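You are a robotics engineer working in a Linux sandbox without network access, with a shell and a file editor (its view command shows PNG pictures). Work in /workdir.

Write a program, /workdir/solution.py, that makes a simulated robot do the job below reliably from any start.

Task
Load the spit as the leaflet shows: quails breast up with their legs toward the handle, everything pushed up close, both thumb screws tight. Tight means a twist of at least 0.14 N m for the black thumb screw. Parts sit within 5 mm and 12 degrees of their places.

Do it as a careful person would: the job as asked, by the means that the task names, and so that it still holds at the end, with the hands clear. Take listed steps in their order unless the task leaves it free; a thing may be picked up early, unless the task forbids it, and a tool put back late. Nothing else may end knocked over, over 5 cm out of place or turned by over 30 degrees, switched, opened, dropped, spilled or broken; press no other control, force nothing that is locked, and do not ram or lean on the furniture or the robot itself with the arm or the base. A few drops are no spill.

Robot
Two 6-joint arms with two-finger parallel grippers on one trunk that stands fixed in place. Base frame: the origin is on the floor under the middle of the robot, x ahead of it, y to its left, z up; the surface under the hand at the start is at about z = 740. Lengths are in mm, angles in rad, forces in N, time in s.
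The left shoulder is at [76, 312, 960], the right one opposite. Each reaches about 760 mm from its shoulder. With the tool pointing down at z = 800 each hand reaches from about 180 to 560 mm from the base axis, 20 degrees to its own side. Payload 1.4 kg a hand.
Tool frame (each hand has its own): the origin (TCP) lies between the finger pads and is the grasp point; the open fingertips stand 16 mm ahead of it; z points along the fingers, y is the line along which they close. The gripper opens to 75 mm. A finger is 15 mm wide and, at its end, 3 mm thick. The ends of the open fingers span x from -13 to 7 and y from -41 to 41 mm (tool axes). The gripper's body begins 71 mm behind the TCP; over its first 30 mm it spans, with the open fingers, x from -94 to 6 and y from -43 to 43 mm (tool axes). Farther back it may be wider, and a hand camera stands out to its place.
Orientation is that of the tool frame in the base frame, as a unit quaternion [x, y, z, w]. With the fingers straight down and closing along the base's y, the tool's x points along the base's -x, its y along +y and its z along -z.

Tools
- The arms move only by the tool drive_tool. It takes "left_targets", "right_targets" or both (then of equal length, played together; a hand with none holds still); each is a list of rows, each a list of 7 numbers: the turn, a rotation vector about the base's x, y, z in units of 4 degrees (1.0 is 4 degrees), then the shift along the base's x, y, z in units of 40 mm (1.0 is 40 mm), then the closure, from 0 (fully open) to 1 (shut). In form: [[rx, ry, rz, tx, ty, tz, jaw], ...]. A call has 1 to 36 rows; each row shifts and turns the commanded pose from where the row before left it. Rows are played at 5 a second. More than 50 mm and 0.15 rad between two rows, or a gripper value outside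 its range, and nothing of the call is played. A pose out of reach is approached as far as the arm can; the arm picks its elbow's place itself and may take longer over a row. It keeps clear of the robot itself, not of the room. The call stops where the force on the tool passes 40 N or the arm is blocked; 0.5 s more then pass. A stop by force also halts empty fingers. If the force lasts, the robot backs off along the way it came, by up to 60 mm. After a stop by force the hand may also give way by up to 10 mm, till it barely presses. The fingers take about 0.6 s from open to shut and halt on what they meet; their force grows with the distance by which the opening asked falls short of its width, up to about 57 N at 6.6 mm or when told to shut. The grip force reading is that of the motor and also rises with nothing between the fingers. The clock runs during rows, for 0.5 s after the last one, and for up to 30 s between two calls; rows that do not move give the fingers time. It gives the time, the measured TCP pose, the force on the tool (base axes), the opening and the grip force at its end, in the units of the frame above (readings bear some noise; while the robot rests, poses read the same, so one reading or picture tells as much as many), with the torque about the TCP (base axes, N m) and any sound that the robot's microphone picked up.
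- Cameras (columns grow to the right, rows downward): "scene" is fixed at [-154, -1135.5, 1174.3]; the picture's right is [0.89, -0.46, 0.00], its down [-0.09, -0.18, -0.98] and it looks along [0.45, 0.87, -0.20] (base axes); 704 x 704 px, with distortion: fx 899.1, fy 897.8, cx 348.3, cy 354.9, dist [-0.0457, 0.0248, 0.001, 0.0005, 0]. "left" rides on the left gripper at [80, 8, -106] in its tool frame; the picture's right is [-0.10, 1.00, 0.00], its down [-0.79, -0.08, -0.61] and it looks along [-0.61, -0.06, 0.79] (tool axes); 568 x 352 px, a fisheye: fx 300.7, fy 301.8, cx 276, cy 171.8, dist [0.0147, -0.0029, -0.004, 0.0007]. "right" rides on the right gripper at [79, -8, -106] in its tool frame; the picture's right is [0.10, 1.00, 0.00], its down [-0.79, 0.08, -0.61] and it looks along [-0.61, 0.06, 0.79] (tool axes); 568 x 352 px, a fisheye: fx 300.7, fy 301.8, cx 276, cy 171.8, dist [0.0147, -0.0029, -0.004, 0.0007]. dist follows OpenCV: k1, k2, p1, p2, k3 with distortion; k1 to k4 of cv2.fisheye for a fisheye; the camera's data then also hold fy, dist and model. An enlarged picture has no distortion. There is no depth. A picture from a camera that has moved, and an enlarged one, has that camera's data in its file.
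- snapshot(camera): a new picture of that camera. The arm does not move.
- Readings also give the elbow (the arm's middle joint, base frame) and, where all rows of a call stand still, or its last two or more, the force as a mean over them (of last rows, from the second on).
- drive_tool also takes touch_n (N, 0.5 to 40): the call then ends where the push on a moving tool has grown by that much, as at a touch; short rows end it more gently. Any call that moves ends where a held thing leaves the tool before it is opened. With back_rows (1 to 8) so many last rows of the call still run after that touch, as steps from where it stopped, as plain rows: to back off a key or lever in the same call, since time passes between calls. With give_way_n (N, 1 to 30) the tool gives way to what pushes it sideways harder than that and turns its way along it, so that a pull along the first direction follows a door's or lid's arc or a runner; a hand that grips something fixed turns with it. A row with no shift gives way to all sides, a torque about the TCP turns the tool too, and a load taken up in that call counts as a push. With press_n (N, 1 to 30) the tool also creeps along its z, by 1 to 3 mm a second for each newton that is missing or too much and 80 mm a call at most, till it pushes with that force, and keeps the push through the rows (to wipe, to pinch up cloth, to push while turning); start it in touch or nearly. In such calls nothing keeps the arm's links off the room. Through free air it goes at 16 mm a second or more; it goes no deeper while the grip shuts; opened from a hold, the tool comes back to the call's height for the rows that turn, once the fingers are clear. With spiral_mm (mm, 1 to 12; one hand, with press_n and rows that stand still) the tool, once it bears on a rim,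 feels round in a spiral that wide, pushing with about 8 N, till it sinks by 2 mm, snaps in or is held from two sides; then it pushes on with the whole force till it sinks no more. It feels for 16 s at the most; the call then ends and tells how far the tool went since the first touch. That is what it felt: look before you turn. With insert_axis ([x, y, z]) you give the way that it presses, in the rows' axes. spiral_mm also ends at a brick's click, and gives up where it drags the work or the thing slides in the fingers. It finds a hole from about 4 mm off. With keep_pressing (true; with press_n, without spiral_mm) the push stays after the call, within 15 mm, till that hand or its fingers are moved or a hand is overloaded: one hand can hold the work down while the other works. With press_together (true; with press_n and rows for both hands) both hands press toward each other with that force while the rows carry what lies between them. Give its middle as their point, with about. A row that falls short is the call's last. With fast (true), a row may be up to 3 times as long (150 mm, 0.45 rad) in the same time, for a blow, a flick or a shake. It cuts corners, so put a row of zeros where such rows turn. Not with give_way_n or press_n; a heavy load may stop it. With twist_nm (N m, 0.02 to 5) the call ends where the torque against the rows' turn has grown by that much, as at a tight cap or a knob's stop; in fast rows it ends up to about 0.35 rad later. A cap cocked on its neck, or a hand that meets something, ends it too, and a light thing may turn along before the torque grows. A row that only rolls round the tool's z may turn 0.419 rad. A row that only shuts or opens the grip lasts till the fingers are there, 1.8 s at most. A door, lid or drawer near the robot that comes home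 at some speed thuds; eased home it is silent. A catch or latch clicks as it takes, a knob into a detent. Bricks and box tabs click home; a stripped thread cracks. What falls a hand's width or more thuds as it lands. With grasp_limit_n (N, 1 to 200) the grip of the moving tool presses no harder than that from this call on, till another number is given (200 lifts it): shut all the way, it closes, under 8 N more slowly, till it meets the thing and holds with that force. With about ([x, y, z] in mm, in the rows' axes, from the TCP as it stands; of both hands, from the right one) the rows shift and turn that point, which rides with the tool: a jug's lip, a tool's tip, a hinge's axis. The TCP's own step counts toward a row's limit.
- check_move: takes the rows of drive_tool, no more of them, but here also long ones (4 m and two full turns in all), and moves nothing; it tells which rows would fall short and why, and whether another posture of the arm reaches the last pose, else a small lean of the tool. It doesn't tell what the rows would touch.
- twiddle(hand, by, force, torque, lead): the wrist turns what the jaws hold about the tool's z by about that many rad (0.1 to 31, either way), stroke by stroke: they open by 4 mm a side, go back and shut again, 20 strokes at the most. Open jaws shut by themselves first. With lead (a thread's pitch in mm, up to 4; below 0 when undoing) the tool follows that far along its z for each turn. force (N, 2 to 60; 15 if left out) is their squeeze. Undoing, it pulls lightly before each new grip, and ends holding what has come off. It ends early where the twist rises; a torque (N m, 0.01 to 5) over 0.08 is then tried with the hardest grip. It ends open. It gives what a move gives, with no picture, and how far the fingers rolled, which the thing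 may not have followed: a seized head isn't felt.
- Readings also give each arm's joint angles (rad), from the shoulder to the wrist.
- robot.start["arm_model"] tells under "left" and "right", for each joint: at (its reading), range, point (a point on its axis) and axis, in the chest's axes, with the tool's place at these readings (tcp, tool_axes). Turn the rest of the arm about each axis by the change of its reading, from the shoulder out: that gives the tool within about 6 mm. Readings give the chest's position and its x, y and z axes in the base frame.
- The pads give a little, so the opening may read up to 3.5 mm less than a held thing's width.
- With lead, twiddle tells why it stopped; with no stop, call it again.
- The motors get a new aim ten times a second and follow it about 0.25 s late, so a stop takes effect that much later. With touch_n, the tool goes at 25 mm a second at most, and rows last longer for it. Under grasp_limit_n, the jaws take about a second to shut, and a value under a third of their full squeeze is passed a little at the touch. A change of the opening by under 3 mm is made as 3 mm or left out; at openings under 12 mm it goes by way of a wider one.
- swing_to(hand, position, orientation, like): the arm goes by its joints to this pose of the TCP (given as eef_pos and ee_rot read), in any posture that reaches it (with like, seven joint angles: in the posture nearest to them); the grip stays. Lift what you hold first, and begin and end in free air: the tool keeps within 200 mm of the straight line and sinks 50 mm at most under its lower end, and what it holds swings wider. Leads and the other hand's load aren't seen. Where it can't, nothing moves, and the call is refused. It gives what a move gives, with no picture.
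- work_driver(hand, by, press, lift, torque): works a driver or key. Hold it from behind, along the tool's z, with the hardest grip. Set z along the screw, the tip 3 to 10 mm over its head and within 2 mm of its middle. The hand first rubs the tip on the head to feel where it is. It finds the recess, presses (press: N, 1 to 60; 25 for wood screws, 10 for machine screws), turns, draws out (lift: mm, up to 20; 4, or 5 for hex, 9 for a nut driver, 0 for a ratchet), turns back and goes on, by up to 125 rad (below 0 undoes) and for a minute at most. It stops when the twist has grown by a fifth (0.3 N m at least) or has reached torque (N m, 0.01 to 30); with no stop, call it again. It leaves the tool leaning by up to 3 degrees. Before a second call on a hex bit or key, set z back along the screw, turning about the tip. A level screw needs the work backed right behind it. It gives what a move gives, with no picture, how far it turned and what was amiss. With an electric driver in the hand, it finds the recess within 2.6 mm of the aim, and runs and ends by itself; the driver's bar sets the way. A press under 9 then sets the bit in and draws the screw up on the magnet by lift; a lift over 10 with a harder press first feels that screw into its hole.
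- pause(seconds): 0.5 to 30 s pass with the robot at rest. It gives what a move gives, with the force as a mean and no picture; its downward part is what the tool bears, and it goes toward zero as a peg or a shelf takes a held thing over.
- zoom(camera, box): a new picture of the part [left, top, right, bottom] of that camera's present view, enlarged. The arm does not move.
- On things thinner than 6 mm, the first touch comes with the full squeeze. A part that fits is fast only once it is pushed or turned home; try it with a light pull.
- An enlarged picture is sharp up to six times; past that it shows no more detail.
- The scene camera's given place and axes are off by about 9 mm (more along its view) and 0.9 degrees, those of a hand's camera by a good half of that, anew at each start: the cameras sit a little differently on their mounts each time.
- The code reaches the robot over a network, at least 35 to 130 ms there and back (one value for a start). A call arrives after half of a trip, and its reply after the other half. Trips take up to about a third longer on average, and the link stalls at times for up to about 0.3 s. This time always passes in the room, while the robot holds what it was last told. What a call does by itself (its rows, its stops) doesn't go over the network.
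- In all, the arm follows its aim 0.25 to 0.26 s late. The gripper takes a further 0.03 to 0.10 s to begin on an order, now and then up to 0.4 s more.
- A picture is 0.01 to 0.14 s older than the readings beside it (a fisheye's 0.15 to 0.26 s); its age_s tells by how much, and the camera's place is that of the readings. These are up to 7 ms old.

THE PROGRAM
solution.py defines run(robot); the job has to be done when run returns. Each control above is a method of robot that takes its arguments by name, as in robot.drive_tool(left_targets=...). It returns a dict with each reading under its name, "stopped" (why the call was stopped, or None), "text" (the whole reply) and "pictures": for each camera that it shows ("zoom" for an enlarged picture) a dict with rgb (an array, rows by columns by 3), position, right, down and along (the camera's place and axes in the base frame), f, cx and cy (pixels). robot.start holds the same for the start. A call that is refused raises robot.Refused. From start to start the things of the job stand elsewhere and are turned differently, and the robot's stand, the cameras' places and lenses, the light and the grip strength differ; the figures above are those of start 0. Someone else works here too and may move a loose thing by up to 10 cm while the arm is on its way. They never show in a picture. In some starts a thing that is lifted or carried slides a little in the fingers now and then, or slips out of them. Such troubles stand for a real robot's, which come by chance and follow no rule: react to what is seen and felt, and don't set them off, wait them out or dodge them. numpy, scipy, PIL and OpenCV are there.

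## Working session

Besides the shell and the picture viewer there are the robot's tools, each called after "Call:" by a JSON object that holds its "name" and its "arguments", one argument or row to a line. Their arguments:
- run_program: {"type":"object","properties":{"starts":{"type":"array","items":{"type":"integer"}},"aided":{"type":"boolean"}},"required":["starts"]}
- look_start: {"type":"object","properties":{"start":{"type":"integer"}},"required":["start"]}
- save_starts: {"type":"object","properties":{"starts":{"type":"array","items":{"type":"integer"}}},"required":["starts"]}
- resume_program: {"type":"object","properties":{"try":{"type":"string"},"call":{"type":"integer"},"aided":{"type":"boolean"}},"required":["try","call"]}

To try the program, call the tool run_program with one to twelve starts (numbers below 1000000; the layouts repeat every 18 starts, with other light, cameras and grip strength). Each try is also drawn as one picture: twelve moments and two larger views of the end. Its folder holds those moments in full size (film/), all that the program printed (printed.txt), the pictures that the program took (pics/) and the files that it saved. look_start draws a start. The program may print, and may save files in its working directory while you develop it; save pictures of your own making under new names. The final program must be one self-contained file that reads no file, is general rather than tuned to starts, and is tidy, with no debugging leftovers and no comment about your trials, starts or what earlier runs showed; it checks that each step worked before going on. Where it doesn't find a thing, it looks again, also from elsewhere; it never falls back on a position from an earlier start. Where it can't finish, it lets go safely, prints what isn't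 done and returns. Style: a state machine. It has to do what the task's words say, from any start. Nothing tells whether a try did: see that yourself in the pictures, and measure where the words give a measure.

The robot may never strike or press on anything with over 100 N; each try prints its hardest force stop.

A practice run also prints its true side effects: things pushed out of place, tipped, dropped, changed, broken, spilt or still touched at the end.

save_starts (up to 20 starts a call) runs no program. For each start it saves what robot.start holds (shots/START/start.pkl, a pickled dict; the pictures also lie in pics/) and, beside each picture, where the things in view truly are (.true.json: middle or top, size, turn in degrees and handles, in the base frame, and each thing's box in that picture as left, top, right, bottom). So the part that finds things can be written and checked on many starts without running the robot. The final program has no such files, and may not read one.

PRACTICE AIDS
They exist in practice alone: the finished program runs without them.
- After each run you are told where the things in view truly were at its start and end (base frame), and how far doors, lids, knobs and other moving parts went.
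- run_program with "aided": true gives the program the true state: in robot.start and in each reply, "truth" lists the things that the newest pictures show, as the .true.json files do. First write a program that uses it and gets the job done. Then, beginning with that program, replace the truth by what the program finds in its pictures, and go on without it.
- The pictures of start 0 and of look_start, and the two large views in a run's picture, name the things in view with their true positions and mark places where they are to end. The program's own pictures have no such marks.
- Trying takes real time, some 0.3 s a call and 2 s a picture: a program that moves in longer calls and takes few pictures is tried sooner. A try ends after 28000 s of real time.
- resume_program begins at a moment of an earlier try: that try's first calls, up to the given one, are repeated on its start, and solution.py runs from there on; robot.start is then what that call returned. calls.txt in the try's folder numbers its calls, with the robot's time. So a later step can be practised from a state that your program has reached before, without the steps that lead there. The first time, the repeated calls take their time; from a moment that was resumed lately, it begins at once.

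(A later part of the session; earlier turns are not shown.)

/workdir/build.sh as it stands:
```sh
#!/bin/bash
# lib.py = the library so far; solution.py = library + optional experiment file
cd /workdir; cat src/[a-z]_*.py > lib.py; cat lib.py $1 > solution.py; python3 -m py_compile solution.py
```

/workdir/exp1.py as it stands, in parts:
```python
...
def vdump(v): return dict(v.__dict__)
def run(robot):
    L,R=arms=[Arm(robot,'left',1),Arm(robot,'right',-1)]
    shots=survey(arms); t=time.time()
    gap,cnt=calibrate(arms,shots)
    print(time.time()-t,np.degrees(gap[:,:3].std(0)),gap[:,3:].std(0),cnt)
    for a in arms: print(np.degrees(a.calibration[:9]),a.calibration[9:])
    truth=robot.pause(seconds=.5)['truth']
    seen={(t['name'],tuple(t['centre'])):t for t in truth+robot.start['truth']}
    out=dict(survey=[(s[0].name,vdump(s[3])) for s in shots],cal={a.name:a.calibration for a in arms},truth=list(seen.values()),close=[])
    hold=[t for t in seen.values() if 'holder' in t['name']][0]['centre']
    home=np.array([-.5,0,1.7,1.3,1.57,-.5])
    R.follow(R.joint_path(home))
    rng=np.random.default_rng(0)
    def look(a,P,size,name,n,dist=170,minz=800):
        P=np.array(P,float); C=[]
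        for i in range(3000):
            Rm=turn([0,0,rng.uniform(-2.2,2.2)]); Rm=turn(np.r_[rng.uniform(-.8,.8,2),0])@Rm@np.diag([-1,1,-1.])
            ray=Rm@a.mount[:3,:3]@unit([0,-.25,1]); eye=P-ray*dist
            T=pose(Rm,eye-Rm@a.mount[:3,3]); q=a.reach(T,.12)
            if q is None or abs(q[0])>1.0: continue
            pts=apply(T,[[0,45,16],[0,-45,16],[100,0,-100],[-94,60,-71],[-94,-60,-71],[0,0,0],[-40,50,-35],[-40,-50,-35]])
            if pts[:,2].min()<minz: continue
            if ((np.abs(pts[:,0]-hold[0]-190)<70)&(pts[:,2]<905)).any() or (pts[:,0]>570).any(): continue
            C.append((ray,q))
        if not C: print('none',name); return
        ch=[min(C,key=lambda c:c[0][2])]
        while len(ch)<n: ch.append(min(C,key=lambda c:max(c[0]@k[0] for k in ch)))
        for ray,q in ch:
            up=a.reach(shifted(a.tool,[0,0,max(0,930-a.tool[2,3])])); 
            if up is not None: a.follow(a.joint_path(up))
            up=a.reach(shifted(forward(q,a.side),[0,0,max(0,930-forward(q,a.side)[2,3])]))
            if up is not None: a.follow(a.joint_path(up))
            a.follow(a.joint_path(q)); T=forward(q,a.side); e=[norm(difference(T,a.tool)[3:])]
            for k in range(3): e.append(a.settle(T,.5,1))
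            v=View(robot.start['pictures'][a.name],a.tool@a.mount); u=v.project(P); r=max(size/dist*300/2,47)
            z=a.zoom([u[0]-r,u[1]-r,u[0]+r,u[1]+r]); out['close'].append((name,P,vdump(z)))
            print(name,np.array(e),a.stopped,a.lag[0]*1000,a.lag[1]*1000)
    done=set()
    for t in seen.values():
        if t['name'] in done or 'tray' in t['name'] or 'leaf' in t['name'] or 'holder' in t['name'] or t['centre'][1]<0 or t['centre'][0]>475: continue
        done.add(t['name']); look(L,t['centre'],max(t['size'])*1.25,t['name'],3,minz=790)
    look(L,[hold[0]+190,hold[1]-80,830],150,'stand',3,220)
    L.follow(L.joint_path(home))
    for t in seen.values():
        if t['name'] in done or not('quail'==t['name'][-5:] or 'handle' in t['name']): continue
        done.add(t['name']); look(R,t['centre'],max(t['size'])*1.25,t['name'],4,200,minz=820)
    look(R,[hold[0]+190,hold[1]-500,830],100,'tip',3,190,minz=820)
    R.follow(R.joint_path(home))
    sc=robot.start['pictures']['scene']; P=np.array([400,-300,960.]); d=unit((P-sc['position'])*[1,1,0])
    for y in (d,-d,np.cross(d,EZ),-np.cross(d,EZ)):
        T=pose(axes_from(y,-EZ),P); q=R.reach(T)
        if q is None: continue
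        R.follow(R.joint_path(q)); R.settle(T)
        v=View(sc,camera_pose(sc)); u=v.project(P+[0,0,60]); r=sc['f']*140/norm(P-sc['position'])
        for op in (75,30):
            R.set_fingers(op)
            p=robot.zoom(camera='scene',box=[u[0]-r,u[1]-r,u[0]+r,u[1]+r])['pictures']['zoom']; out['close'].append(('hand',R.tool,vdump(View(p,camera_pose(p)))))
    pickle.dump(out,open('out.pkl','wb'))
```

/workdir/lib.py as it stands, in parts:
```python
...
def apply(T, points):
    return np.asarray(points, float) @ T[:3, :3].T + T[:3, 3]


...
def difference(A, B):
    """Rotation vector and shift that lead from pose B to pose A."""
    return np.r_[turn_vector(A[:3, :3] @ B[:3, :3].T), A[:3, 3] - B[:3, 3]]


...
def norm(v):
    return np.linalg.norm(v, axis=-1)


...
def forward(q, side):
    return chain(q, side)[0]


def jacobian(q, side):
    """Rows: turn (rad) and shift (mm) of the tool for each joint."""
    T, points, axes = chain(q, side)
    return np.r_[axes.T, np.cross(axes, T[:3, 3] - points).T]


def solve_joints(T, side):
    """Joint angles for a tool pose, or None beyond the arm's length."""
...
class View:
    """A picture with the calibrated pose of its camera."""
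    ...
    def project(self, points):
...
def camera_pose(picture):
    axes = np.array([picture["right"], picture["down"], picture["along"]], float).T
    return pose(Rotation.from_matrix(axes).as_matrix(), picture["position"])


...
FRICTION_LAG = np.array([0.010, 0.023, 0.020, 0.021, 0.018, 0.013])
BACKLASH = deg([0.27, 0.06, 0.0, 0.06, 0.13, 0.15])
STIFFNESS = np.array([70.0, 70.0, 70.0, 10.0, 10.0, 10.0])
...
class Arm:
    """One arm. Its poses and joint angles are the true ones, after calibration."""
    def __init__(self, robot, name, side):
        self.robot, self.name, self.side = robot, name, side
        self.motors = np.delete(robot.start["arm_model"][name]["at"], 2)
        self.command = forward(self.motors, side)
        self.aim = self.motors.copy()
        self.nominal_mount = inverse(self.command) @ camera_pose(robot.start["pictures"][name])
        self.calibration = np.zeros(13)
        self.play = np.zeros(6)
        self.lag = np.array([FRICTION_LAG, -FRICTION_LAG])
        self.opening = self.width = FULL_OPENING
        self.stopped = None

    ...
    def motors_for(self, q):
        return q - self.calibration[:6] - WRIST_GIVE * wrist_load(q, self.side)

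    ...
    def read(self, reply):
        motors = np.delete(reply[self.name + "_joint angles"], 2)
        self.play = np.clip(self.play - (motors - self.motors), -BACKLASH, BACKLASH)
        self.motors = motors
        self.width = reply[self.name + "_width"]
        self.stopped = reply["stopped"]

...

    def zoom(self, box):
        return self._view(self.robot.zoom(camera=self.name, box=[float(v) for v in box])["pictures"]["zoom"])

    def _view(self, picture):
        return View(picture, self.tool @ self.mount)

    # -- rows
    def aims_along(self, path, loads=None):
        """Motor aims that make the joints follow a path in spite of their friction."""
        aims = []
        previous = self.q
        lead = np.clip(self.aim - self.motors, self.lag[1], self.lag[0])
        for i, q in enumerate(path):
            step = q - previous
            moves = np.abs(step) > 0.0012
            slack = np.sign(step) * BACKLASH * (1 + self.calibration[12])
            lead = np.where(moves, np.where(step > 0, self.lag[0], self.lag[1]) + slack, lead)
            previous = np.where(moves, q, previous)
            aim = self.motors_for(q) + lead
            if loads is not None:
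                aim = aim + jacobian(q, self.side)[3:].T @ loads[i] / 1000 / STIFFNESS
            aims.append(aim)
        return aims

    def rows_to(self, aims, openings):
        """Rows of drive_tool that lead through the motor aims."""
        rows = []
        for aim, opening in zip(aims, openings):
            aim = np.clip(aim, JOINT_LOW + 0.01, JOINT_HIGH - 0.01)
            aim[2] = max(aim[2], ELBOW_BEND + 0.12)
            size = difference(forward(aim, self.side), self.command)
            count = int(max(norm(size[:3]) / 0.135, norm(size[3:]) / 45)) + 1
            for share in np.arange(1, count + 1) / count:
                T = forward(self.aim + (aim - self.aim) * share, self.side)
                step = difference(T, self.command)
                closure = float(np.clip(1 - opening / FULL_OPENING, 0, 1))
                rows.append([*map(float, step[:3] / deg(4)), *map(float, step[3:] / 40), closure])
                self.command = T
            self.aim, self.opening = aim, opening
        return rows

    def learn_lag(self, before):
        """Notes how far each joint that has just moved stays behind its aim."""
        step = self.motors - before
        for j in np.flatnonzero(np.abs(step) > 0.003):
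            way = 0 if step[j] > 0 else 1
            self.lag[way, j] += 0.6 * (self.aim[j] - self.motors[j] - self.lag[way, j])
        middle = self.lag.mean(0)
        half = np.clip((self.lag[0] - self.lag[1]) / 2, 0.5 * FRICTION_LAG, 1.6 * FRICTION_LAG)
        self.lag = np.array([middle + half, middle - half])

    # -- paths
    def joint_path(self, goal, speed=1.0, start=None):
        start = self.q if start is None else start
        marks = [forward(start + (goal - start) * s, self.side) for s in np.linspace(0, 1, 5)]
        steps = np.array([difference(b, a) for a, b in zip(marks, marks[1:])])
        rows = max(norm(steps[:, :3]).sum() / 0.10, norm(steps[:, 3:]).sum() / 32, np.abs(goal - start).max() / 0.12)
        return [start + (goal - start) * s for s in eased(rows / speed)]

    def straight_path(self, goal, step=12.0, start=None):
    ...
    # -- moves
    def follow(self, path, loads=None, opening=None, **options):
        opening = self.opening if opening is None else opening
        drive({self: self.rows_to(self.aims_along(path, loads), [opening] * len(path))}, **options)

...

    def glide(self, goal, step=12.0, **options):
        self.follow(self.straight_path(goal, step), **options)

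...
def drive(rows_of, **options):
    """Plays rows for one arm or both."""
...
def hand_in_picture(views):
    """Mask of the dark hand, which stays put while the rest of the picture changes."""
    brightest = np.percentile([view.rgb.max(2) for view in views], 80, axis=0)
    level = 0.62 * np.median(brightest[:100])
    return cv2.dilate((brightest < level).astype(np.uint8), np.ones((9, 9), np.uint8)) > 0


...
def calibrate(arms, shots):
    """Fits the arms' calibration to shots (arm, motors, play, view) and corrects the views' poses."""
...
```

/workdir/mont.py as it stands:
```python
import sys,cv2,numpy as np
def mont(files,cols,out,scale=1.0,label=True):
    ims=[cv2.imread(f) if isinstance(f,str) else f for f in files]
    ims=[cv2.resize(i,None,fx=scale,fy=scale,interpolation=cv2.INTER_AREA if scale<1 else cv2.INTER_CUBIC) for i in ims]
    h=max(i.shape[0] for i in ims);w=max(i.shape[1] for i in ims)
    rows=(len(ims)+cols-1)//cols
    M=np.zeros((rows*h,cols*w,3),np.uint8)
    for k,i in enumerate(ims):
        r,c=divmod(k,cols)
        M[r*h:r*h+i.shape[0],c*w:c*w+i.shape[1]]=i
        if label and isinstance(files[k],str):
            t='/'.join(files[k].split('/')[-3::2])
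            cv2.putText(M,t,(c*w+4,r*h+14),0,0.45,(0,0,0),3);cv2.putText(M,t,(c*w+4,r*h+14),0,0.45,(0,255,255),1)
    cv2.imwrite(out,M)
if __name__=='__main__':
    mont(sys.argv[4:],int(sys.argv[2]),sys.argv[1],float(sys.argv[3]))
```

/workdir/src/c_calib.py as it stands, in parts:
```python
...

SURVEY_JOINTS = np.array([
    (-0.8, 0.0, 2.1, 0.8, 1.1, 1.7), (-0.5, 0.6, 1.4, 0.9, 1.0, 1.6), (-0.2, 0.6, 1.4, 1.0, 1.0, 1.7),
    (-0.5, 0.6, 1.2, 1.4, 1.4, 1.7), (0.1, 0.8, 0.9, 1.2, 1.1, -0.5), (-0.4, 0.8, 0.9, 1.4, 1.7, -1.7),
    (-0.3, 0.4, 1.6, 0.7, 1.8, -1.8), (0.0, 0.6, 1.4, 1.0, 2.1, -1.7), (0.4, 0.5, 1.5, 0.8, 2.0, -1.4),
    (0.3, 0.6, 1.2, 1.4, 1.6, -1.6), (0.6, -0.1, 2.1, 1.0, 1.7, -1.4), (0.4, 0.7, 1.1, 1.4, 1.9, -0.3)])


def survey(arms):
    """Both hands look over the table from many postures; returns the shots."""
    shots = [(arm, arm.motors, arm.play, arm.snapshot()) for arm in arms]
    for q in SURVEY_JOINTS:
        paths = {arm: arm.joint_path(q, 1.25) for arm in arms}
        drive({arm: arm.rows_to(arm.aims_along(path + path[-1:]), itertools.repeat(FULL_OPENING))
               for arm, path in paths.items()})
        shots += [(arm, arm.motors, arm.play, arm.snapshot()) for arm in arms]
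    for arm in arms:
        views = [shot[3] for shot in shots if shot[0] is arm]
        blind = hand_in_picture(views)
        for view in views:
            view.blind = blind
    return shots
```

```bash
cd /workdir && ls runs runs/006_start7 runs/006_start7/pics runs/006_start1/pics runs/006_start8/pics runs/006_start6/pics | head -300 | tr '\n' ' '; cat runs/006_start7/printed.txt | head -40
```

```text
runs: 002_start1 003_start7 004_start7 005_start13 005_start25 005_start3 005_start7 006_start1 006_start6 006_start7 006_start8  runs/006_start1/pics: 000_left.json 000_left.png 000_right.json 000_right.png 000_scene.json 000_scene.png 001_left.json 001_left.png 002_right.json 002_right.png 005_left.json 005_left.png 006_right.json 006_right.png 008_left.json 008_left.png 009_right.json 009_right.png 011_left.json 011_left.png 012_right.json 012_right.png 015_left.json 015_left.png 016_right.json 016_right.png 019_left.json 019_left.png 020_right.json 020_right.png 022_left.json 022_left.png 023_right.json 023_right.png 026_left.json 026_left.png 027_right.json 027_right.png 029_left.json 029_left.png 030_right.json 030_right.png 032_left.json 032_left.png 033_right.json 033_right.png 036_left.json 036_left.png 037_right.json 037_right.png 039_left.json 039_left.png 040_right.json 040_right.png 043_left.json 043_left.png 044_right.json 044_right.png 055_zoom.json 055_zoom.png 064_zoom.json 064_zoom.png 073_zoom.json 073_zoom.png 081_zoom.json 081_zoom.png 090_zoom.json 090_zoom.png 099_zoom.json 099_zoom.png 107_zoom.json 107_zoom.png  runs/006_start6/pics: 000_left.json 000_left.png 000_right.json 000_right.png 000_scene.json 000_scene.png 001_left.json 001_left.png 002_right.json 002_right.png 005_left.json 005_left.png 006_right.json 006_right.png 008_left.json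 008_left.png 009_right.json 009_right.png 011_left.json 011_left.png 012_right.json 012_right.png 015_left.json 015_left.png 016_right.json 016_right.png 019_left.json 019_left.png 020_right.json 020_right.png 022_left.json 022_left.png 023_right.json 023_right.png 026_left.json 026_left.png 027_right.json 027_right.png 029_left.json 029_left.png 030_right.json 030_right.png 032_left.json 032_left.png 033_right.json 033_right.png 036_left.json 036_left.png 037_right.json 037_right.png 039_left.json 039_left.png 040_right.json 040_right.png 043_left.json 043_left.png 044_right.json 044_right.png 055_zoom.json 055_zoom.png 063_zoom.json 063_zoom.png 071_zoom.json 071_zoom.png 079_zoom.json 079_zoom.png 087_zoom.json 087_zoom.png 096_zoom.json 096_zoom.png  runs/006_start7: calls.txt film film.png pics printed.txt solution.py  runs/006_start7/pics: 000_left.json 000_left.png 000_right.json 000_right.png 000_scene.json 000_scene.png 001_left.json 001_left.png 002_right.json 002_right.png 005_left.json 005_left.png 006_right.json 006_right.png 008_left.json 008_left.png 009_right.json 009_right.png 011_left.json 011_left.png 012_right.json 012_right.png 015_left.json 015_left.png 016_right.json 016_right.png 019_left.json 019_left.png 020_right.json 020_right.png 022_left.json 022_left.png 023_right.json 023_right.png 026_left.json 026_left.png 027_right.json 027_right.png 029_left.json 029_left.png 030_right.json 030_right.png 032_left.json 032_left.png 033_right.json 033_right.png 036_left.json 036_left.png 037_right.json 037_right.png 039_left.json 039_left.png 040_right.json 040_right.png 043_left.json 043_left.png 044_right.json 044_right.png 055_zoom.json 055_zoom.png  runs/006_start8/pics: 000_left.json 000_left.png 000_right.json 000_right.png 000_scene.json 000_scene.png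 001_left.json 001_left.png 002_right.json 002_right.png 005_left.json 005_left.png 006_right.json 006_right.png 008_left.json 008_left.png 009_right.json 009_right.png 011_left.json 011_left.png 012_right.json 012_right.png 015_left.json 015_left.png 016_right.json 016_right.png 019_left.json 019_left.png 020_right.json 020_right.png 022_left.json 022_left.png 023_right.json 023_right.png 026_left.json 026_left.png 027_right.json 027_right.png 029_left.json 029_left.png 030_right.json 030_right.png 032_left.json 032_left.png 034_right.json 034_right.png 036_left.json 036_left.png 037_right.json 037_right.png 040_left.json 040_left.png 041_right.json 041_right.png 043_left.json 043_left.png 044_right.json 044_right.png 055_zoom.json 055_zoom.png 064_zoom.json 064_zoom.png 072_zoom.json 072_zoom.png 080_zoom.json 080_zoom.png 089_zoom.json 089_zoom.png 097_zoom.json 097_zoom.png 8.325458288192749 [0.04 0.1  0.05] [0.26 0.17 0.24] [ 7 22  0  3 23 18 66 18 19 25 74 68 20 15 14  5 22 22 67 59 69 73 28 25 52 17]
[-0.96  0.68  0.74  0.15 -2.69  1.79 -0.2   0.17  0.03] [ 1.08 -0.69  7.88 -0.38]
[-0.22  0.6   0.08  0.27 -1.47 -1.15 -0.27 -0.09 -0.18] [ 1.69 -4.03 -1.17 -0.24]
brass spit bearing [4.86 0.94 0.66 0.92] None [ 7.77 23.   20.   21.   18.   13.  ] [ -9.75 -23.   -18.51 -18.8  -17.16 -13.  ]
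Traceback (most recent call last):
  File "solution.py", line 587, in run
    done.add(t['name']); look(L,t['centre'],max(t['size'])*1.25,t['name'],3,minz=790)
                         ~~~~^^^^^^^^^^^^^^^^^^^^^^^^^^^^^^^^^^^^^^^^^^^^^^^^^^^^^^^^
  File "solution.py", line 582, in look
    z=a.zoom([u[0]-r,u[1]-r,u[0]+r,u[1]+r]); out['close'].append((name,P,vdump(z)))
  File "solution.py", line 285, in zoom
    return self._view(self.robot.zoom(camera=self.name, box=[float(v) for v in box])["pictures"]["zoom"])
                      ~~~~~~~~~~~~~~~^^^^^^^^^^^^^^^^^^^^^^^^^^^^^^^^^^^^^^^^^^^^^^^
Refused: -2.548763325375461 is not a number from 0 to 352
```

View /workdir/start0/pics/000_scene.png

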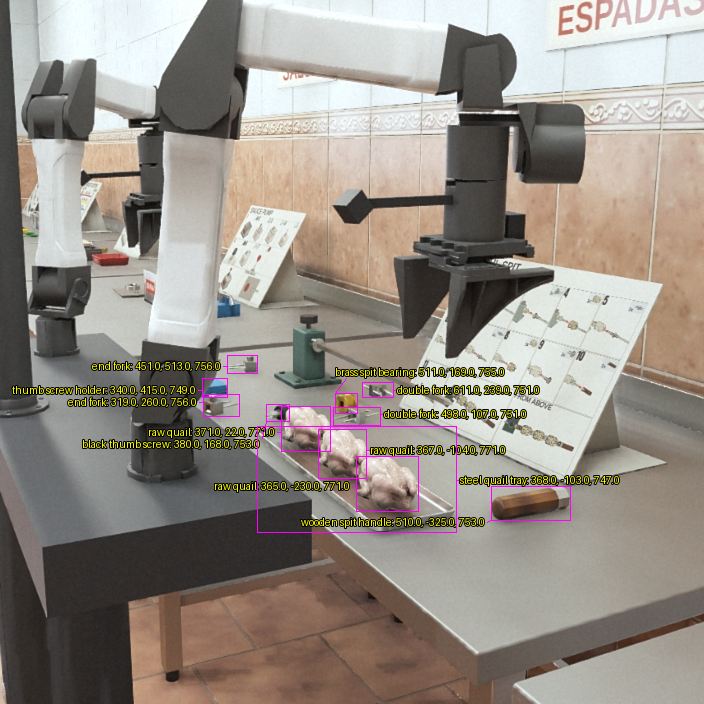

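```bash
cd /workdir && python3 mont.py v/z1.png 4 0.7 runs/006_start1/pics/*zoom.png runs/006_start7/pics/*zoom.png && python3 mont.py v/z2.png 4 0.7 runs/006_start8/pics/*zoom.png runs/006_start6/pics/*zoom.png
```

```text
(no output)
```

View /workdir/v/z1.png

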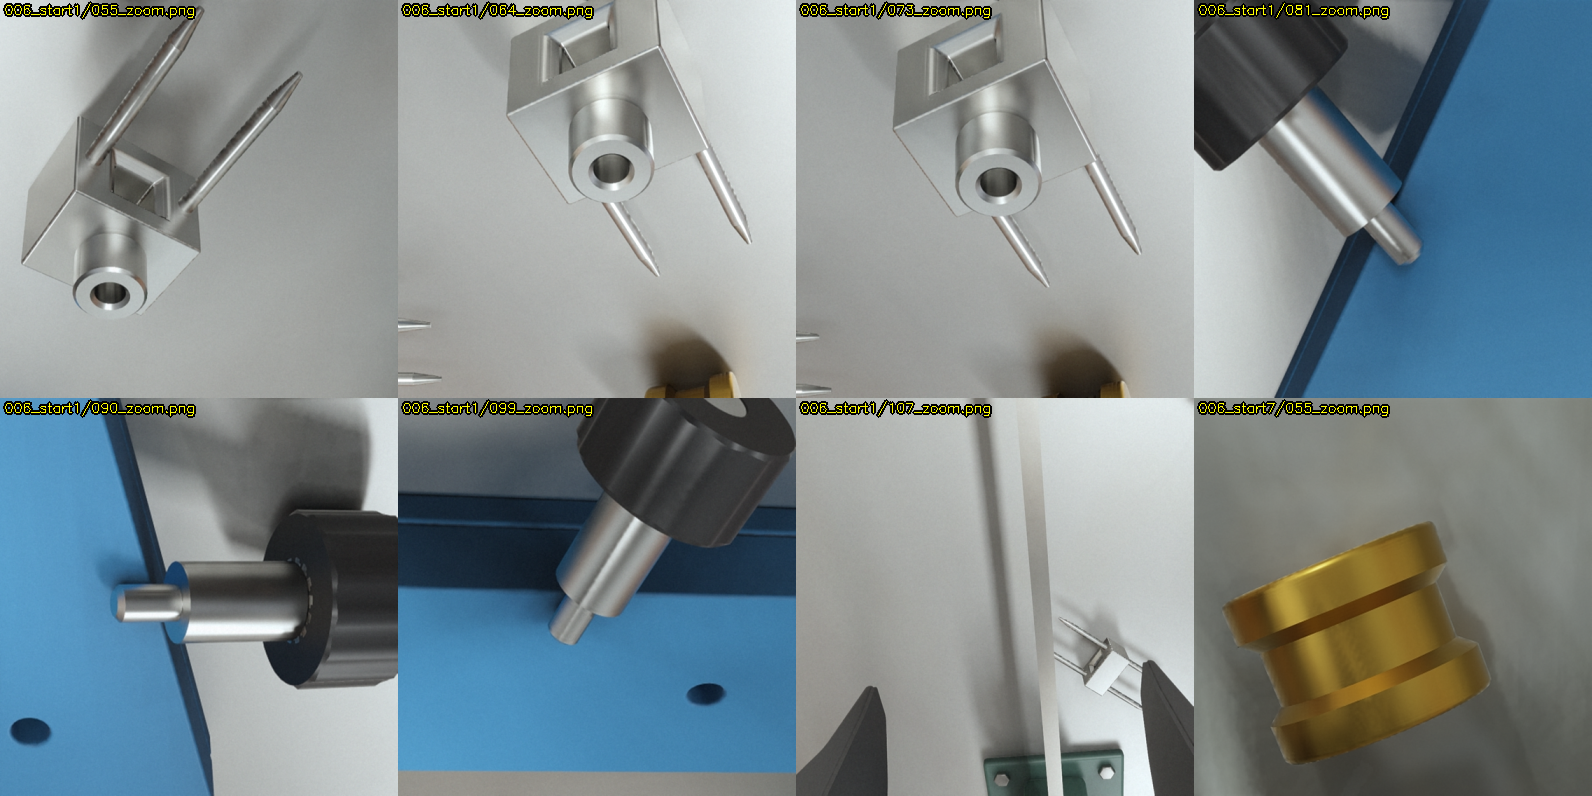

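View /workdir/v/z2.png

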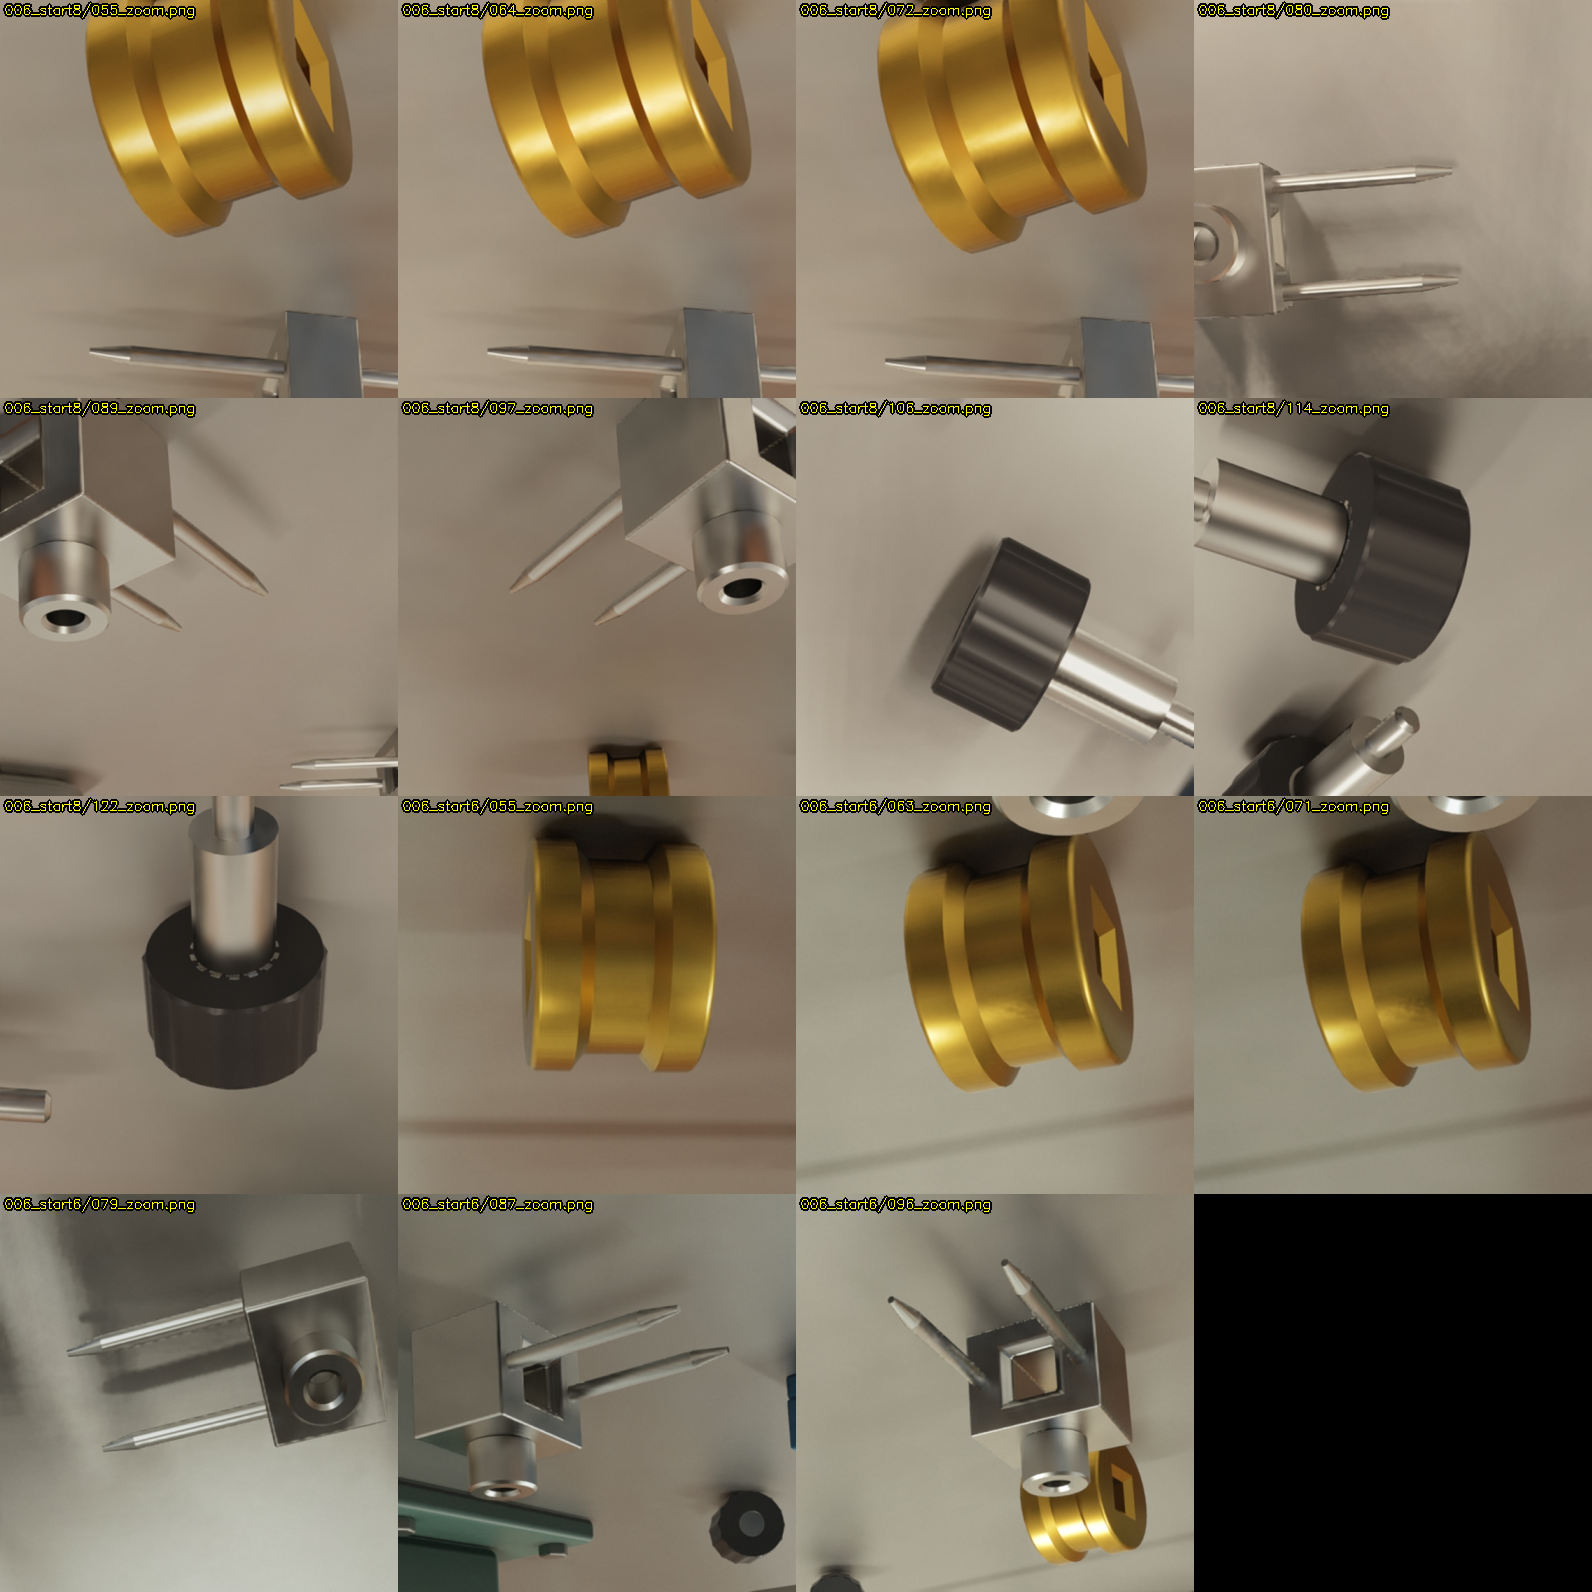

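```bash
cd /workdir && cat t7.py; sed -n 1,60p runs/005_start7/solution.py | head -90; for s in 1 8 6; do head -4 runs/006_start$s/printed.txt; done; cat runs/006_start8/pics/055_zoom.json; head -70 runs/006_start8/calls.txt | tail -22 | cut -c1-200
```

```text
import os; os.environ['OMP_NUM_THREADS']='1'
from lib import *
import pickle,sys,time
np.set_printoptions(precision=2,suppress=True,linewidth=220)
class R: pass
for run in sys.argv[1:]:
    D=pickle.load(open(f'runs/{run}/log.pkl','rb')); rb=R(); rb.start=D['start']
    for sel in (slice(0,22),slice(0,11),slice(11,22)):
        arms=[Arm(rb,'left',1),Arm(rb,'right',-1)]; shots=[]
        for l in D['log']:
            for a in arms:
                a.read(l['r'])
                if a.name in l: shots.append((a,a.motors,a.play,a._view(l[a.name]['pic'])))
        for a in arms:
            v=[s[3] for s in shots if s[0] is a]; m=hand_in_picture(v)
            for x in v: x.blind=m
        shots=shots[sel.start*2:sel.stop*2]
        t=time.time(); gap,cnt=calibrate(arms,shots)
        print(run,sel,round(time.time()-t,1),np.degrees(gap[:,:3].std(0)),gap[:,3:].std(0),cnt.min(),np.median(cnt))
        for a in arms:
            T=pose(axes_from(EX,[.4,0,-1]),[530,a.side*200,830]); 
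            if solve_joints(T,a.side) is None or abs(solve_joints(T,a.side)[5])>2: T=T@pose(turn([0,0,np.pi]))
            q=solve_joints(T,a.side)
            print('   ',np.degrees(a.calibration[:9]),a.calibration[9:],'tcp',forward(a.joints_for(q,0,a.calibration),a.side)[:3,3]-T[:3,3])
import sys; sys.path.insert(0,'/workdir')
import numpy as np, time, pickle, os
from kin import *
S={'left':1,'right':-1}
def rows_between(qa,qb,s,n):
    Ts=[fk(qa+(qb-qa)*k/n,s) for k in range(n+1)]
    return [list(np.r_[logr(b[:3,:3]@a[:3,:3].T)/np.radians(4),(b[:3,3]-a[:3,3])/40,0.]) for a,b in zip(Ts,Ts[1:])]
def run(robot):
    t0=time.time(); print('begin',t0)
    rng=np.random.default_rng(int(abs(robot.start['left_eef_pos'][0])*10))
    log=[]
    qc={h:np.delete(robot.start['arm_model'][h]['at'],2) for h in S}
    def go(qt,n=None):
        if n is None:
            n=1
            while True:
                rows={h:np.array(rows_between(qc[h],qt[h],S[h],n)) for h in S}
                if max(max(np.linalg.norm(v[:,:3],axis=1).max()/1.9,np.linalg.norm(v[:,3:6],axis=1).max()/.9) for v in rows.values())<1: break
                n+=1
        rows={h:rows_between(qc[h],qt[h],S[h],n)+[[0]*7]*2 for h in S}
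        r=robot.drive_tool(left_targets=rows['left'],right_targets=rows['right'])
        qc.update(qt)
        log.append(dict(qc=dict(qc),r={k:v for k,v in r.items() if k not in('text','truth')}))
        if r['stopped']: print(r['stopped'])
    for i in range(22):
        qt={}
        for h,s in S.items():
            while True:
                p=np.array([rng.uniform(330,520),s*rng.uniform(170,400)+ (0 if s>0 else 0),rng.uniform(930,1020)])
                R=rv([rng.uniform(-.5,.5),rng.uniform(-.8,.1),0])@rv([0,0,rng.uniform(-1.6,1.6)])@np.diag([-1,1,-1.])
                q=ik(pose(R,p),s)
                if margin(q)>.1 and q[2]>.6 and np.abs(q-qc[h]).max()<2.2: break
            qt[h]=q
        go(qt)
        for h in S:
            r=robot.snapshot(camera=h); log[-1][h]=dict(pic=r['pictures'][h],truth=r['truth'])
        if i%3==0:
            for k in range(3): go({h:qc[h]+rng.normal(0,.02,6) for h in S},1)
    pickle.dump(dict(log=log,start=dict(robot.start)),open('log.pkl','wb'))
    print('end',time.time(),time.time()-t0)
8.72335410118103 [0.04 0.12 0.05] [0.26 0.11 0.26] [  6  21   0   0  17  14  85  25   8  13 115  44  17  25  20  20  44  10  94  45  70  27  20   7  38  29]
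[ 0.11  0.47  0.81  0.38 -0.03 -5.26 -0.1  -0.09  0.17] [-1.39  1.1  -1.13 -0.26]
[-0.73  0.66  0.66  1.09 -2.3  -2.92 -0.46 -0.18 -0.18] [-1.59  2.62  1.1  -0.23]
none brass spit bearing
9.118119955062866 [0.04 0.09 0.04] [0.33 0.16 0.42] [ 51  21   8   2  36  15  55  28  26  20  96  79  33  13   8   7  37  13  68  40 114  82  42  52  52  23]
[-1.4   1.02  0.09  3.27 -1.65  0.39 -0.82 -0.08 -0.08] [ 0.21  0.27  8.82 -0.33]
[ 0.33  0.52  0.04  1.37 -0.55  0.82 -0.33  0.09  0.25] [-3.75  3.88  4.7  -0.37]
brass spit bearing [5.15 3.   1.85 2.61] None [11.31 23.   18.42 21.   15.61 13.  ] [ -5.32 -23.   -18.58 -23.79 -18.   -13.  ]
10.526369333267212 [0.05 0.18 0.07] [0.24 0.29 0.27] [ 77  75   7   5  46  23  76  57  16  25 114  71  25  24  35  19  25  21  77  70 128  91  93  55 111  69]
[ 0.72  0.77  0.37 -2.96  1.64 -2.6   0.19  0.17  0.06] [ 3.53 -2.93 -1.84 -0.38]
[-0.56  0.86  0.24 -2.29 -1.42  1.43 -0.49  0.21  0.09] [ 2.93 -0.95  6.03 -0.34]
brass spit bearing [8.47 1.27 0.93 5.01] None [10.   23.   14.99 21.   18.   13.  ] [-10.   -23.   -19.61 -21.2  -18.   -13.  ]
{"position": [329.6, 219.4, 875.7], "right": [0.0634, 0.9979, 0.0139], "down": [0.4255, -0.0397, 0.9041], "along": [0.9027, -0.0514, -0.4271], "f": 1699.7, "cx": 281.9, "cy": 692.3, "age_s": 0.176}49 60.9 s drive_tool
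50 62.8 s drive_tool
51 63.6 s drive_tool
52 64.4 s drive_tool
53 65.2 s drive_tool
54 65.3 s zoom
55 67.2 s drive_tool
56 68.0 s drive_tool
57 69.8 s drive_tool
58 70.6 s drive_tool
59 71.5 s drive_tool
60 72.3 s drive_tool
61 72.4 s zoom
62 74.5 s drive_tool
63 79.8 s drive_tool
64 81.6 s drive_tool
65 82.5 s drive_tool
66 83.3 s drive_tool
67 84.1 s drive_tool
68 84.2 s zoom
69 86.1 s drive_tool
70 90.1 s drive_tool
```

```bash
cd /workdir && cat > t9.py <<'E'
import os; os.environ['OMP_NUM_THREADS']='1'
from lib import *
import pickle,sys,time
np.set_printoptions(precision=2,suppress=True,linewidth=220)
class R: pass
for run in ['005_start7','005_start3']:
    D=pickle.load(open(f'runs/{run}/log.pkl','rb')); rb=R(); rb.start=D['start']
    arms=[Arm(rb,'left',1),Arm(rb,'right',-1)]; shots=[]
    for l in D['log']:
        for a in arms:
            a.read(l['r'])
            if a.name in l: shots.append((a,a.motors,a.play,a._view(l[a.name]['pic'])))
    for a in arms:
        v=[s[3] for s in shots if s[0] is a]; m=hand_in_picture(v)
        for x in v: x.blind=m
    gap,cnt=calibrate(arms,shots)
    for a in arms: print(np.degrees(a.calibration[:9]),a.calibration[9:])
    if run=='005_start7':
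      for s,c in sorted(zip(shots,cnt),key=lambda x:x[1])[::2]: print(s[0].name[0],s[1],s[3].T[:3,2],c)
# lags
X=[]
for run in ['005_start7','005_start3','005_start13','005_start25']:
    D=pickle.load(open(f'runs/{run}/log.pkl','rb'))
    for h in ('left','right'):
        M=np.array([np.delete(l['r'][h+'_joint angles'],2) for l in D['log']]); A=np.array([l['qc'][h] for l in D['log']])
        st=np.diff(M,axis=0); lead=(A-M)[1:]
        print(run,h[0],' '.join('%5.1f±%3.1f/%5.1f±%3.1f'%(1e3*lead[st[:,j]>.05,j].mean(),1e3*lead[st[:,j]>.05,j].std(),1e3*lead[st[:,j]<-.05,j].mean(),1e3*lead[st[:,j]<-.05,j].std()) for j in range(6)))
E
python3 t9.py
```

```text
[-1.1   0.55  0.29  0.67 -2.59  1.7  -0.21  0.21  0.04] [ 1.5  -0.56  9.83 -0.25]
[-0.32  0.67 -0.17  0.03 -1.57 -1.35 -0.2  -0.08 -0.21] [ 2.45 -4.72  0.38 -0.37]
l [-0.14  0.33  1.58  0.9   1.36 -1.44] [ 0.35 -0.74 -0.57] 88
r [ 0.43  0.16  1.89  0.56  2.26 -1.33] [ 0.5   0.23 -0.83] 101
r [ 0.64  0.09  1.78  1.25  1.98 -0.73] [ 0.27  0.36 -0.89] 101
l [-0.08  0.13  1.68  1.17  1.76  0.12] [ 0.7   0.22 -0.68] 111
r [ 0.41  0.01  2.16  0.65  2.21 -0.82] [ 0.59  0.21 -0.78] 135
r [ 0.22 -0.3   2.38  0.46  1.97 -0.24] [ 0.93  0.13 -0.36] 144
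l [ 0.23 -0.1   2.    1.04  1.71  1.73] [ 0.21  0.66 -0.73] 151
r [-0.04  0.22  1.58  1.24  1.58  0.72] [ 0.56 -0.36 -0.75] 156
r [-0.23 -0.05  2.05  0.31  1.76  0.84] [ 0.7  -0.7  -0.15] 168
r [ 0.24 -0.16  2.01  1.1   2.03  1.68] [ 0.29 -0.84 -0.45] 175
l [-0.12  0.12  1.87  0.83  1.58  0.72] [ 0.64  0.45 -0.63] 175
l [-0.34  0.53  1.41  1.03  1.04  0.83] [ 0.55  0.15 -0.82] 184
r [-0.35  0.27  1.86  0.3   1.29  0.59] [ 0.89 -0.36 -0.29] 186
r [-0.19 -0.03  1.87  0.8   1.16  0.23] [ 0.92  0.09 -0.38] 188
r [0.04 0.34 1.62 0.61 1.48 0.75] [ 0.87 -0.24 -0.44] 198
l [0.34 0.53 1.1  1.3  1.93 0.89] [ 0.71  0.48 -0.52] 202
r [-0.24 -0.23  2.11  0.56  1.35  0.87] [ 0.82 -0.42 -0.39] 208
r [0.34 0.04 1.99 0.83 2.1  0.8 ] [ 0.8  -0.49 -0.36] 224
l [-0.01  0.19  1.68  0.73  1.67 -0.7 ] [ 0.8  -0.36 -0.49] 231
l [ 0.37 -0.33  2.38  0.46  2.13  0.81] [ 0.86  0.48 -0.14] 247
l [ 0.67  0.11  2.03  0.74  2.32 -0.2 ] [ 0.83 -0.14 -0.55] 261
l [-0.12 -0.03  2.17  0.32  1.22  0.54] [ 0.94  0.09 -0.34] 287
[ 2.14  0.28  0.19  1.75  2.53 -1.49 -0.26 -0.06 -0.22] [ 5.29  3.14 -7.58 -0.16]
[-1.33  0.39  0.31  5.06 -0.42  2.63  0.29  0.01 -0.07] [ 4.14  0.11  3.98 -0.27]
005_start7 l   5.5±2.2/ -5.5±3.1  26.3±3.7/-21.4±6.0  15.3±1.7/-28.1±3.9  23.9±3.5/-25.6±2.6  18.3±2.5/-16.4±2.0  18.0±1.1/-16.4±2.6
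005_start7 r   9.5±2.5/ -6.9±3.8  19.3±3.2/-21.6±3.8  16.4±2.7/-20.6±4.6  19.5±3.2/-21.8±3.1  17.2±3.3/-18.1±2.1  13.5±1.4/-12.0±2.8
005_start3 l   3.0±2.2/-10.1±2.2  18.8±3.3/-25.8±4.0  18.9±6.1/-16.4±5.2  16.1±4.0/-25.0±5.3  18.7±2.1/-20.3±1.3  12.8±2.9/-15.2±2.2
005_start3 r   2.7±2.5/ -4.7±2.1  23.2±4.4/-20.1±6.0  12.5±6.2/-22.6±5.9  19.8±4.1/-19.0±4.1  16.8±3.0/-18.4±2.5  12.4±2.1/-16.0±3.3
005_start13 l   5.6±2.7/ -7.8±2.0  18.1±4.2/-22.3±3.6  19.4±3.4/-18.6±5.0  21.9±4.0/-27.7±2.5  22.6±2.8/-21.5±2.7  15.5±2.3/-15.6±2.3
005_start13 r   5.8±3.1/-10.7±1.7  23.0±3.8/-19.6±5.2  14.0±2.2/-29.5±5.5  26.9±3.3/-25.3±2.3  19.9±3.0/-21.7±2.9  12.0±1.5/-18.1±2.8
005_start25 l   5.8±2.9/ -3.4±2.3  20.8±2.4/-22.9±3.2  17.5±2.6/-23.7±3.0  24.9±1.8/-24.5±3.6  18.4±1.9/-17.5±4.0  18.3±1.9/-16.4±4.5
005_start25 r   9.4±2.2/ -8.1±2.6  20.5±3.1/-28.2±7.3  17.2±5.4/-17.6±3.8  20.1±4.4/-22.5±3.5  16.8±1.9/-17.1±1.5  12.3±2.8/-14.9±2.2
```

```bash
cd /workdir && python3 - <<'E'
s=open('src/b_robot.py').read()
a=s.index("    def aims_along"); b=s.index("    def rows_to")
s=s[:a]+'''    def aims_along(self, path, loads=None):
        """Motor aims that make the joints follow a path in spite of their friction and backlash."""
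        aims = []
        previous = start = self.q
        slack = 1 + self.calibration[12]
        lead = self.aim - self.motors - self.play * slack
        for i, q in enumerate(path):
            moves = np.abs(q - previous) > 0.0011
            self.way = np.where(moves, np.sign(q - previous), self.way)
            self.taut = np.where((self.way == self.taut) & (np.abs(q - start) < 0.15), self.taut, 0)
            lag = np.where(self.way > 0, self.lag[0], self.lag[1]) - 0.003 * self.way * (self.taut == 0)
            lead = np.where(moves, lag + self.way * BACKLASH * slack, lead)
            previous = np.where(moves, q, previous)
            aim = self.motors_for(previous) + lead
            if loads is not None:
                aim = aim + jacobian(q, self.side)[3:].T @ loads[i] / 1000 / STIFFNESS
            aims.append(aim)
        return aims

'''+s[b:]
a=s.index("    def learn_lag"); b=s.index("    # -- paths")
s=s[:a]+'''    def learn_lag(self, before):
        """Notes how far each joint stays behind its aim after a move in free air."""
        lead, step = self.aim - self.motors, self.motors - before
        usual = np.array([FRICTION_LAG, -FRICTION_LAG])
        for j in np.flatnonzero(self.way):
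            side = 0 if self.way[j] > 0 else 1
            if step[j] * self.way[j] > 0.001:
                self.lag[side, j], self.taut[j] = lead[j], self.way[j]
            elif (lead[j] - self.lag[side, j]) * self.way[j] > -0.002:
                self.lag[side, j], self.taut[j] = lead[j] + 0.0005 * self.way[j], self.way[j]
        self.lag = np.clip(self.lag, usual - 0.02, usual + 0.02)

'''+s[b:]
s=s.replace('''        self.opening = self.width''','''        self.way, self.taut = np.zeros(6), np.zeros(6)
        self.opening = self.width''')
a=s.index("    def follow"); b=s.index("    def glide")
s=s[:a]+'''    def follow(self, path, loads=None, opening=None, free=True, **options):
        opening = self.opening if opening is None else opening
        before = self.motors
        aims = self.aims_along(path, loads)
        drive({self: self.rows_to(aims + aims[-1:], itertools.repeat(opening))}, **options)
        if free and not self.stopped:
            self.learn_lag(before)

    def settle(self, goal, tolerance=0.8, tries=6):
        """Works the tool onto a pose in free air; returns the distance that is left."""
        q = solve_joints(goal, self.side)
        for _ in range(tries):
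            miss = difference(goal, self.tool)
            if norm(miss[3:]) < tolerance and norm(miss[:3]) < 0.008 * tolerance:
                break
            self.follow([q])
        return norm(difference(goal, self.tool)[3:])

'''+s[b:]
s=s.replace('''    def zoom(self, box):
        return self._view(self.robot.zoom(camera=self.name, box=[float(v) for v in box])["pictures"]["zoom"])
''','''    def zoom(self, point, size):
        """Enlarged picture of about so many mm round a point."""
        wide = self._view(self.robot.start["pictures"][self.name])
        half = np.clip(wide.focal[0] * size / 2 / norm(point - wide.eye), 40, wide.size[1] / 2 - 1)
        middle = np.clip(wide.project(point), half, wide.size - half - 0.01)
        box = [float(v) for v in np.r_[middle - half, middle + half]]
        return self._view(self.robot.zoom(camera=self.name, box=box)["pictures"]["zoom"])
''')
open('src/b_robot.py','w').write(s)
s=open('src/c_calib.py').read()
a=s.index("SURVEY_JOINTS = "); b=s.index("def survey")
s=s[:a]+'''SURVEY_JOINTS = np.array([
    (-0.8, 0.0, 2.1, 0.8, 1.1, 1.7), (-0.35, 0.3, 1.85, 0.3, 1.3, 0.6), (-0.35, 0.55, 1.4, 1.0, 1.05, 0.8),
    (-0.2, 0.6, 1.4, 1.0, 1.0, 1.7), (-0.1, -0.1, 2.15, 0.35, 1.2, 0.5), (-0.2, -0.05, 1.9, 0.8, 1.15, -0.2),
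    (0.1, 0.8, 0.9, 1.2, 1.1, -0.5), (-0.4, 0.8, 0.9, 1.4, 1.7, -1.7), (0.0, 0.2, 1.7, 0.7, 1.7, -0.7),
    (0.0, 0.6, 1.4, 1.0, 2.1, -1.7), (0.4, 0.5, 1.5, 0.8, 2.0, -1.4), (0.6, -0.1, 2.1, 1.0, 1.7, -1.4),
    (0.65, 0.1, 2.0, 0.75, 2.3, -0.2), (0.4, 0.7, 1.1, 1.4, 1.9, -0.3), (0.35, 0.5, 1.1, 1.3, 1.9, 0.9),
    (0.35, -0.3, 2.35, 0.45, 2.1, 0.8), (-0.1, 0.1, 1.7, 1.35, 1.6, 0.1)])


'''+s[b:]
open('src/c_calib.py','w').write(s)
s=open('exp1.py').read()
s=s.replace("survey=[(s[0].name,vdump(s[3])) for s in shots],","survey=[(s[0].name,s[1],s[2],vdump(s[3])) for s in shots],start=dict(robot.start),")
a=s.index("            for k in range(3): e.append"); b=s.index("    done=set()")
s=s[:a]+'''            for k in range(6):
                if e[-1]>.7: e.append(a.settle(T,.5,1))
            z=a.zoom(P,size); out['close'].append((name,P,vdump(z),a.name,a.motors,a.play))
            print(name[:12],np.round(e,1),a.stopped)
            pickle.dump(out,open('out.pkl','wb'))
'''+s[b:]
s=s.replace("max(t['size'])*1.25","max(t['size'])*1.25+15")
s=s.replace("v=View(sc,camera_pose(sc)); u=v.project(P+[0,0,60]); r=sc['f']*140/norm(P-sc['position'])","v=View(sc,camera_pose(sc)); r=sc['f']*140/norm(P-sc['position']); u=np.clip(v.project(P+[0,0,60]),r+1,703-r)")
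open('exp1.py','w').write(s)
E
python3 - <<'E'
import sys; sys.path.insert(0,'/workdir')
import subprocess; subprocess.run('cd /workdir && ./build.sh exp1.py',shell=True)
from lib import *
np.set_printoptions(precision=0,suppress=True)
for q in SURVEY_JOINTS: 
    T=forward(q,1); print(T[:3,3], apply(T,[80,0,-106]))
E
```

```text
[362. 447. 957.] [ 363.  416. 1086.]
[509. 391. 930.] [398. 334. 976.]
[489. 339. 945.] [ 415.  315. 1053.]
[525. 265. 943.] [ 519.  254. 1075.]
[426. 256. 974.] [ 298.  246. 1009.]
[395. 307. 991.] [ 274.  341. 1034.]
[530. 196. 937.] [452. 286. 996.]
[473. 545. 939.] [ 452.  607. 1055.]
[476. 350. 977.] [ 366.  387. 1042.]
[510. 422. 938.] [ 502.  437. 1069.]
[523. 222. 946.] [ 482.  269. 1064.]
[317. 202. 943.] [ 329.  272. 1055.]
[372. 211. 954.] [ 256.  225. 1018.]
[442. 210. 940.] [ 373.  226. 1052.]
[ 466.  174. 1002.] [ 371.  109. 1068.]
[363. 250. 947.] [251. 181. 964.]
[311. 326. 985.] [ 234.  307. 1092.]
```

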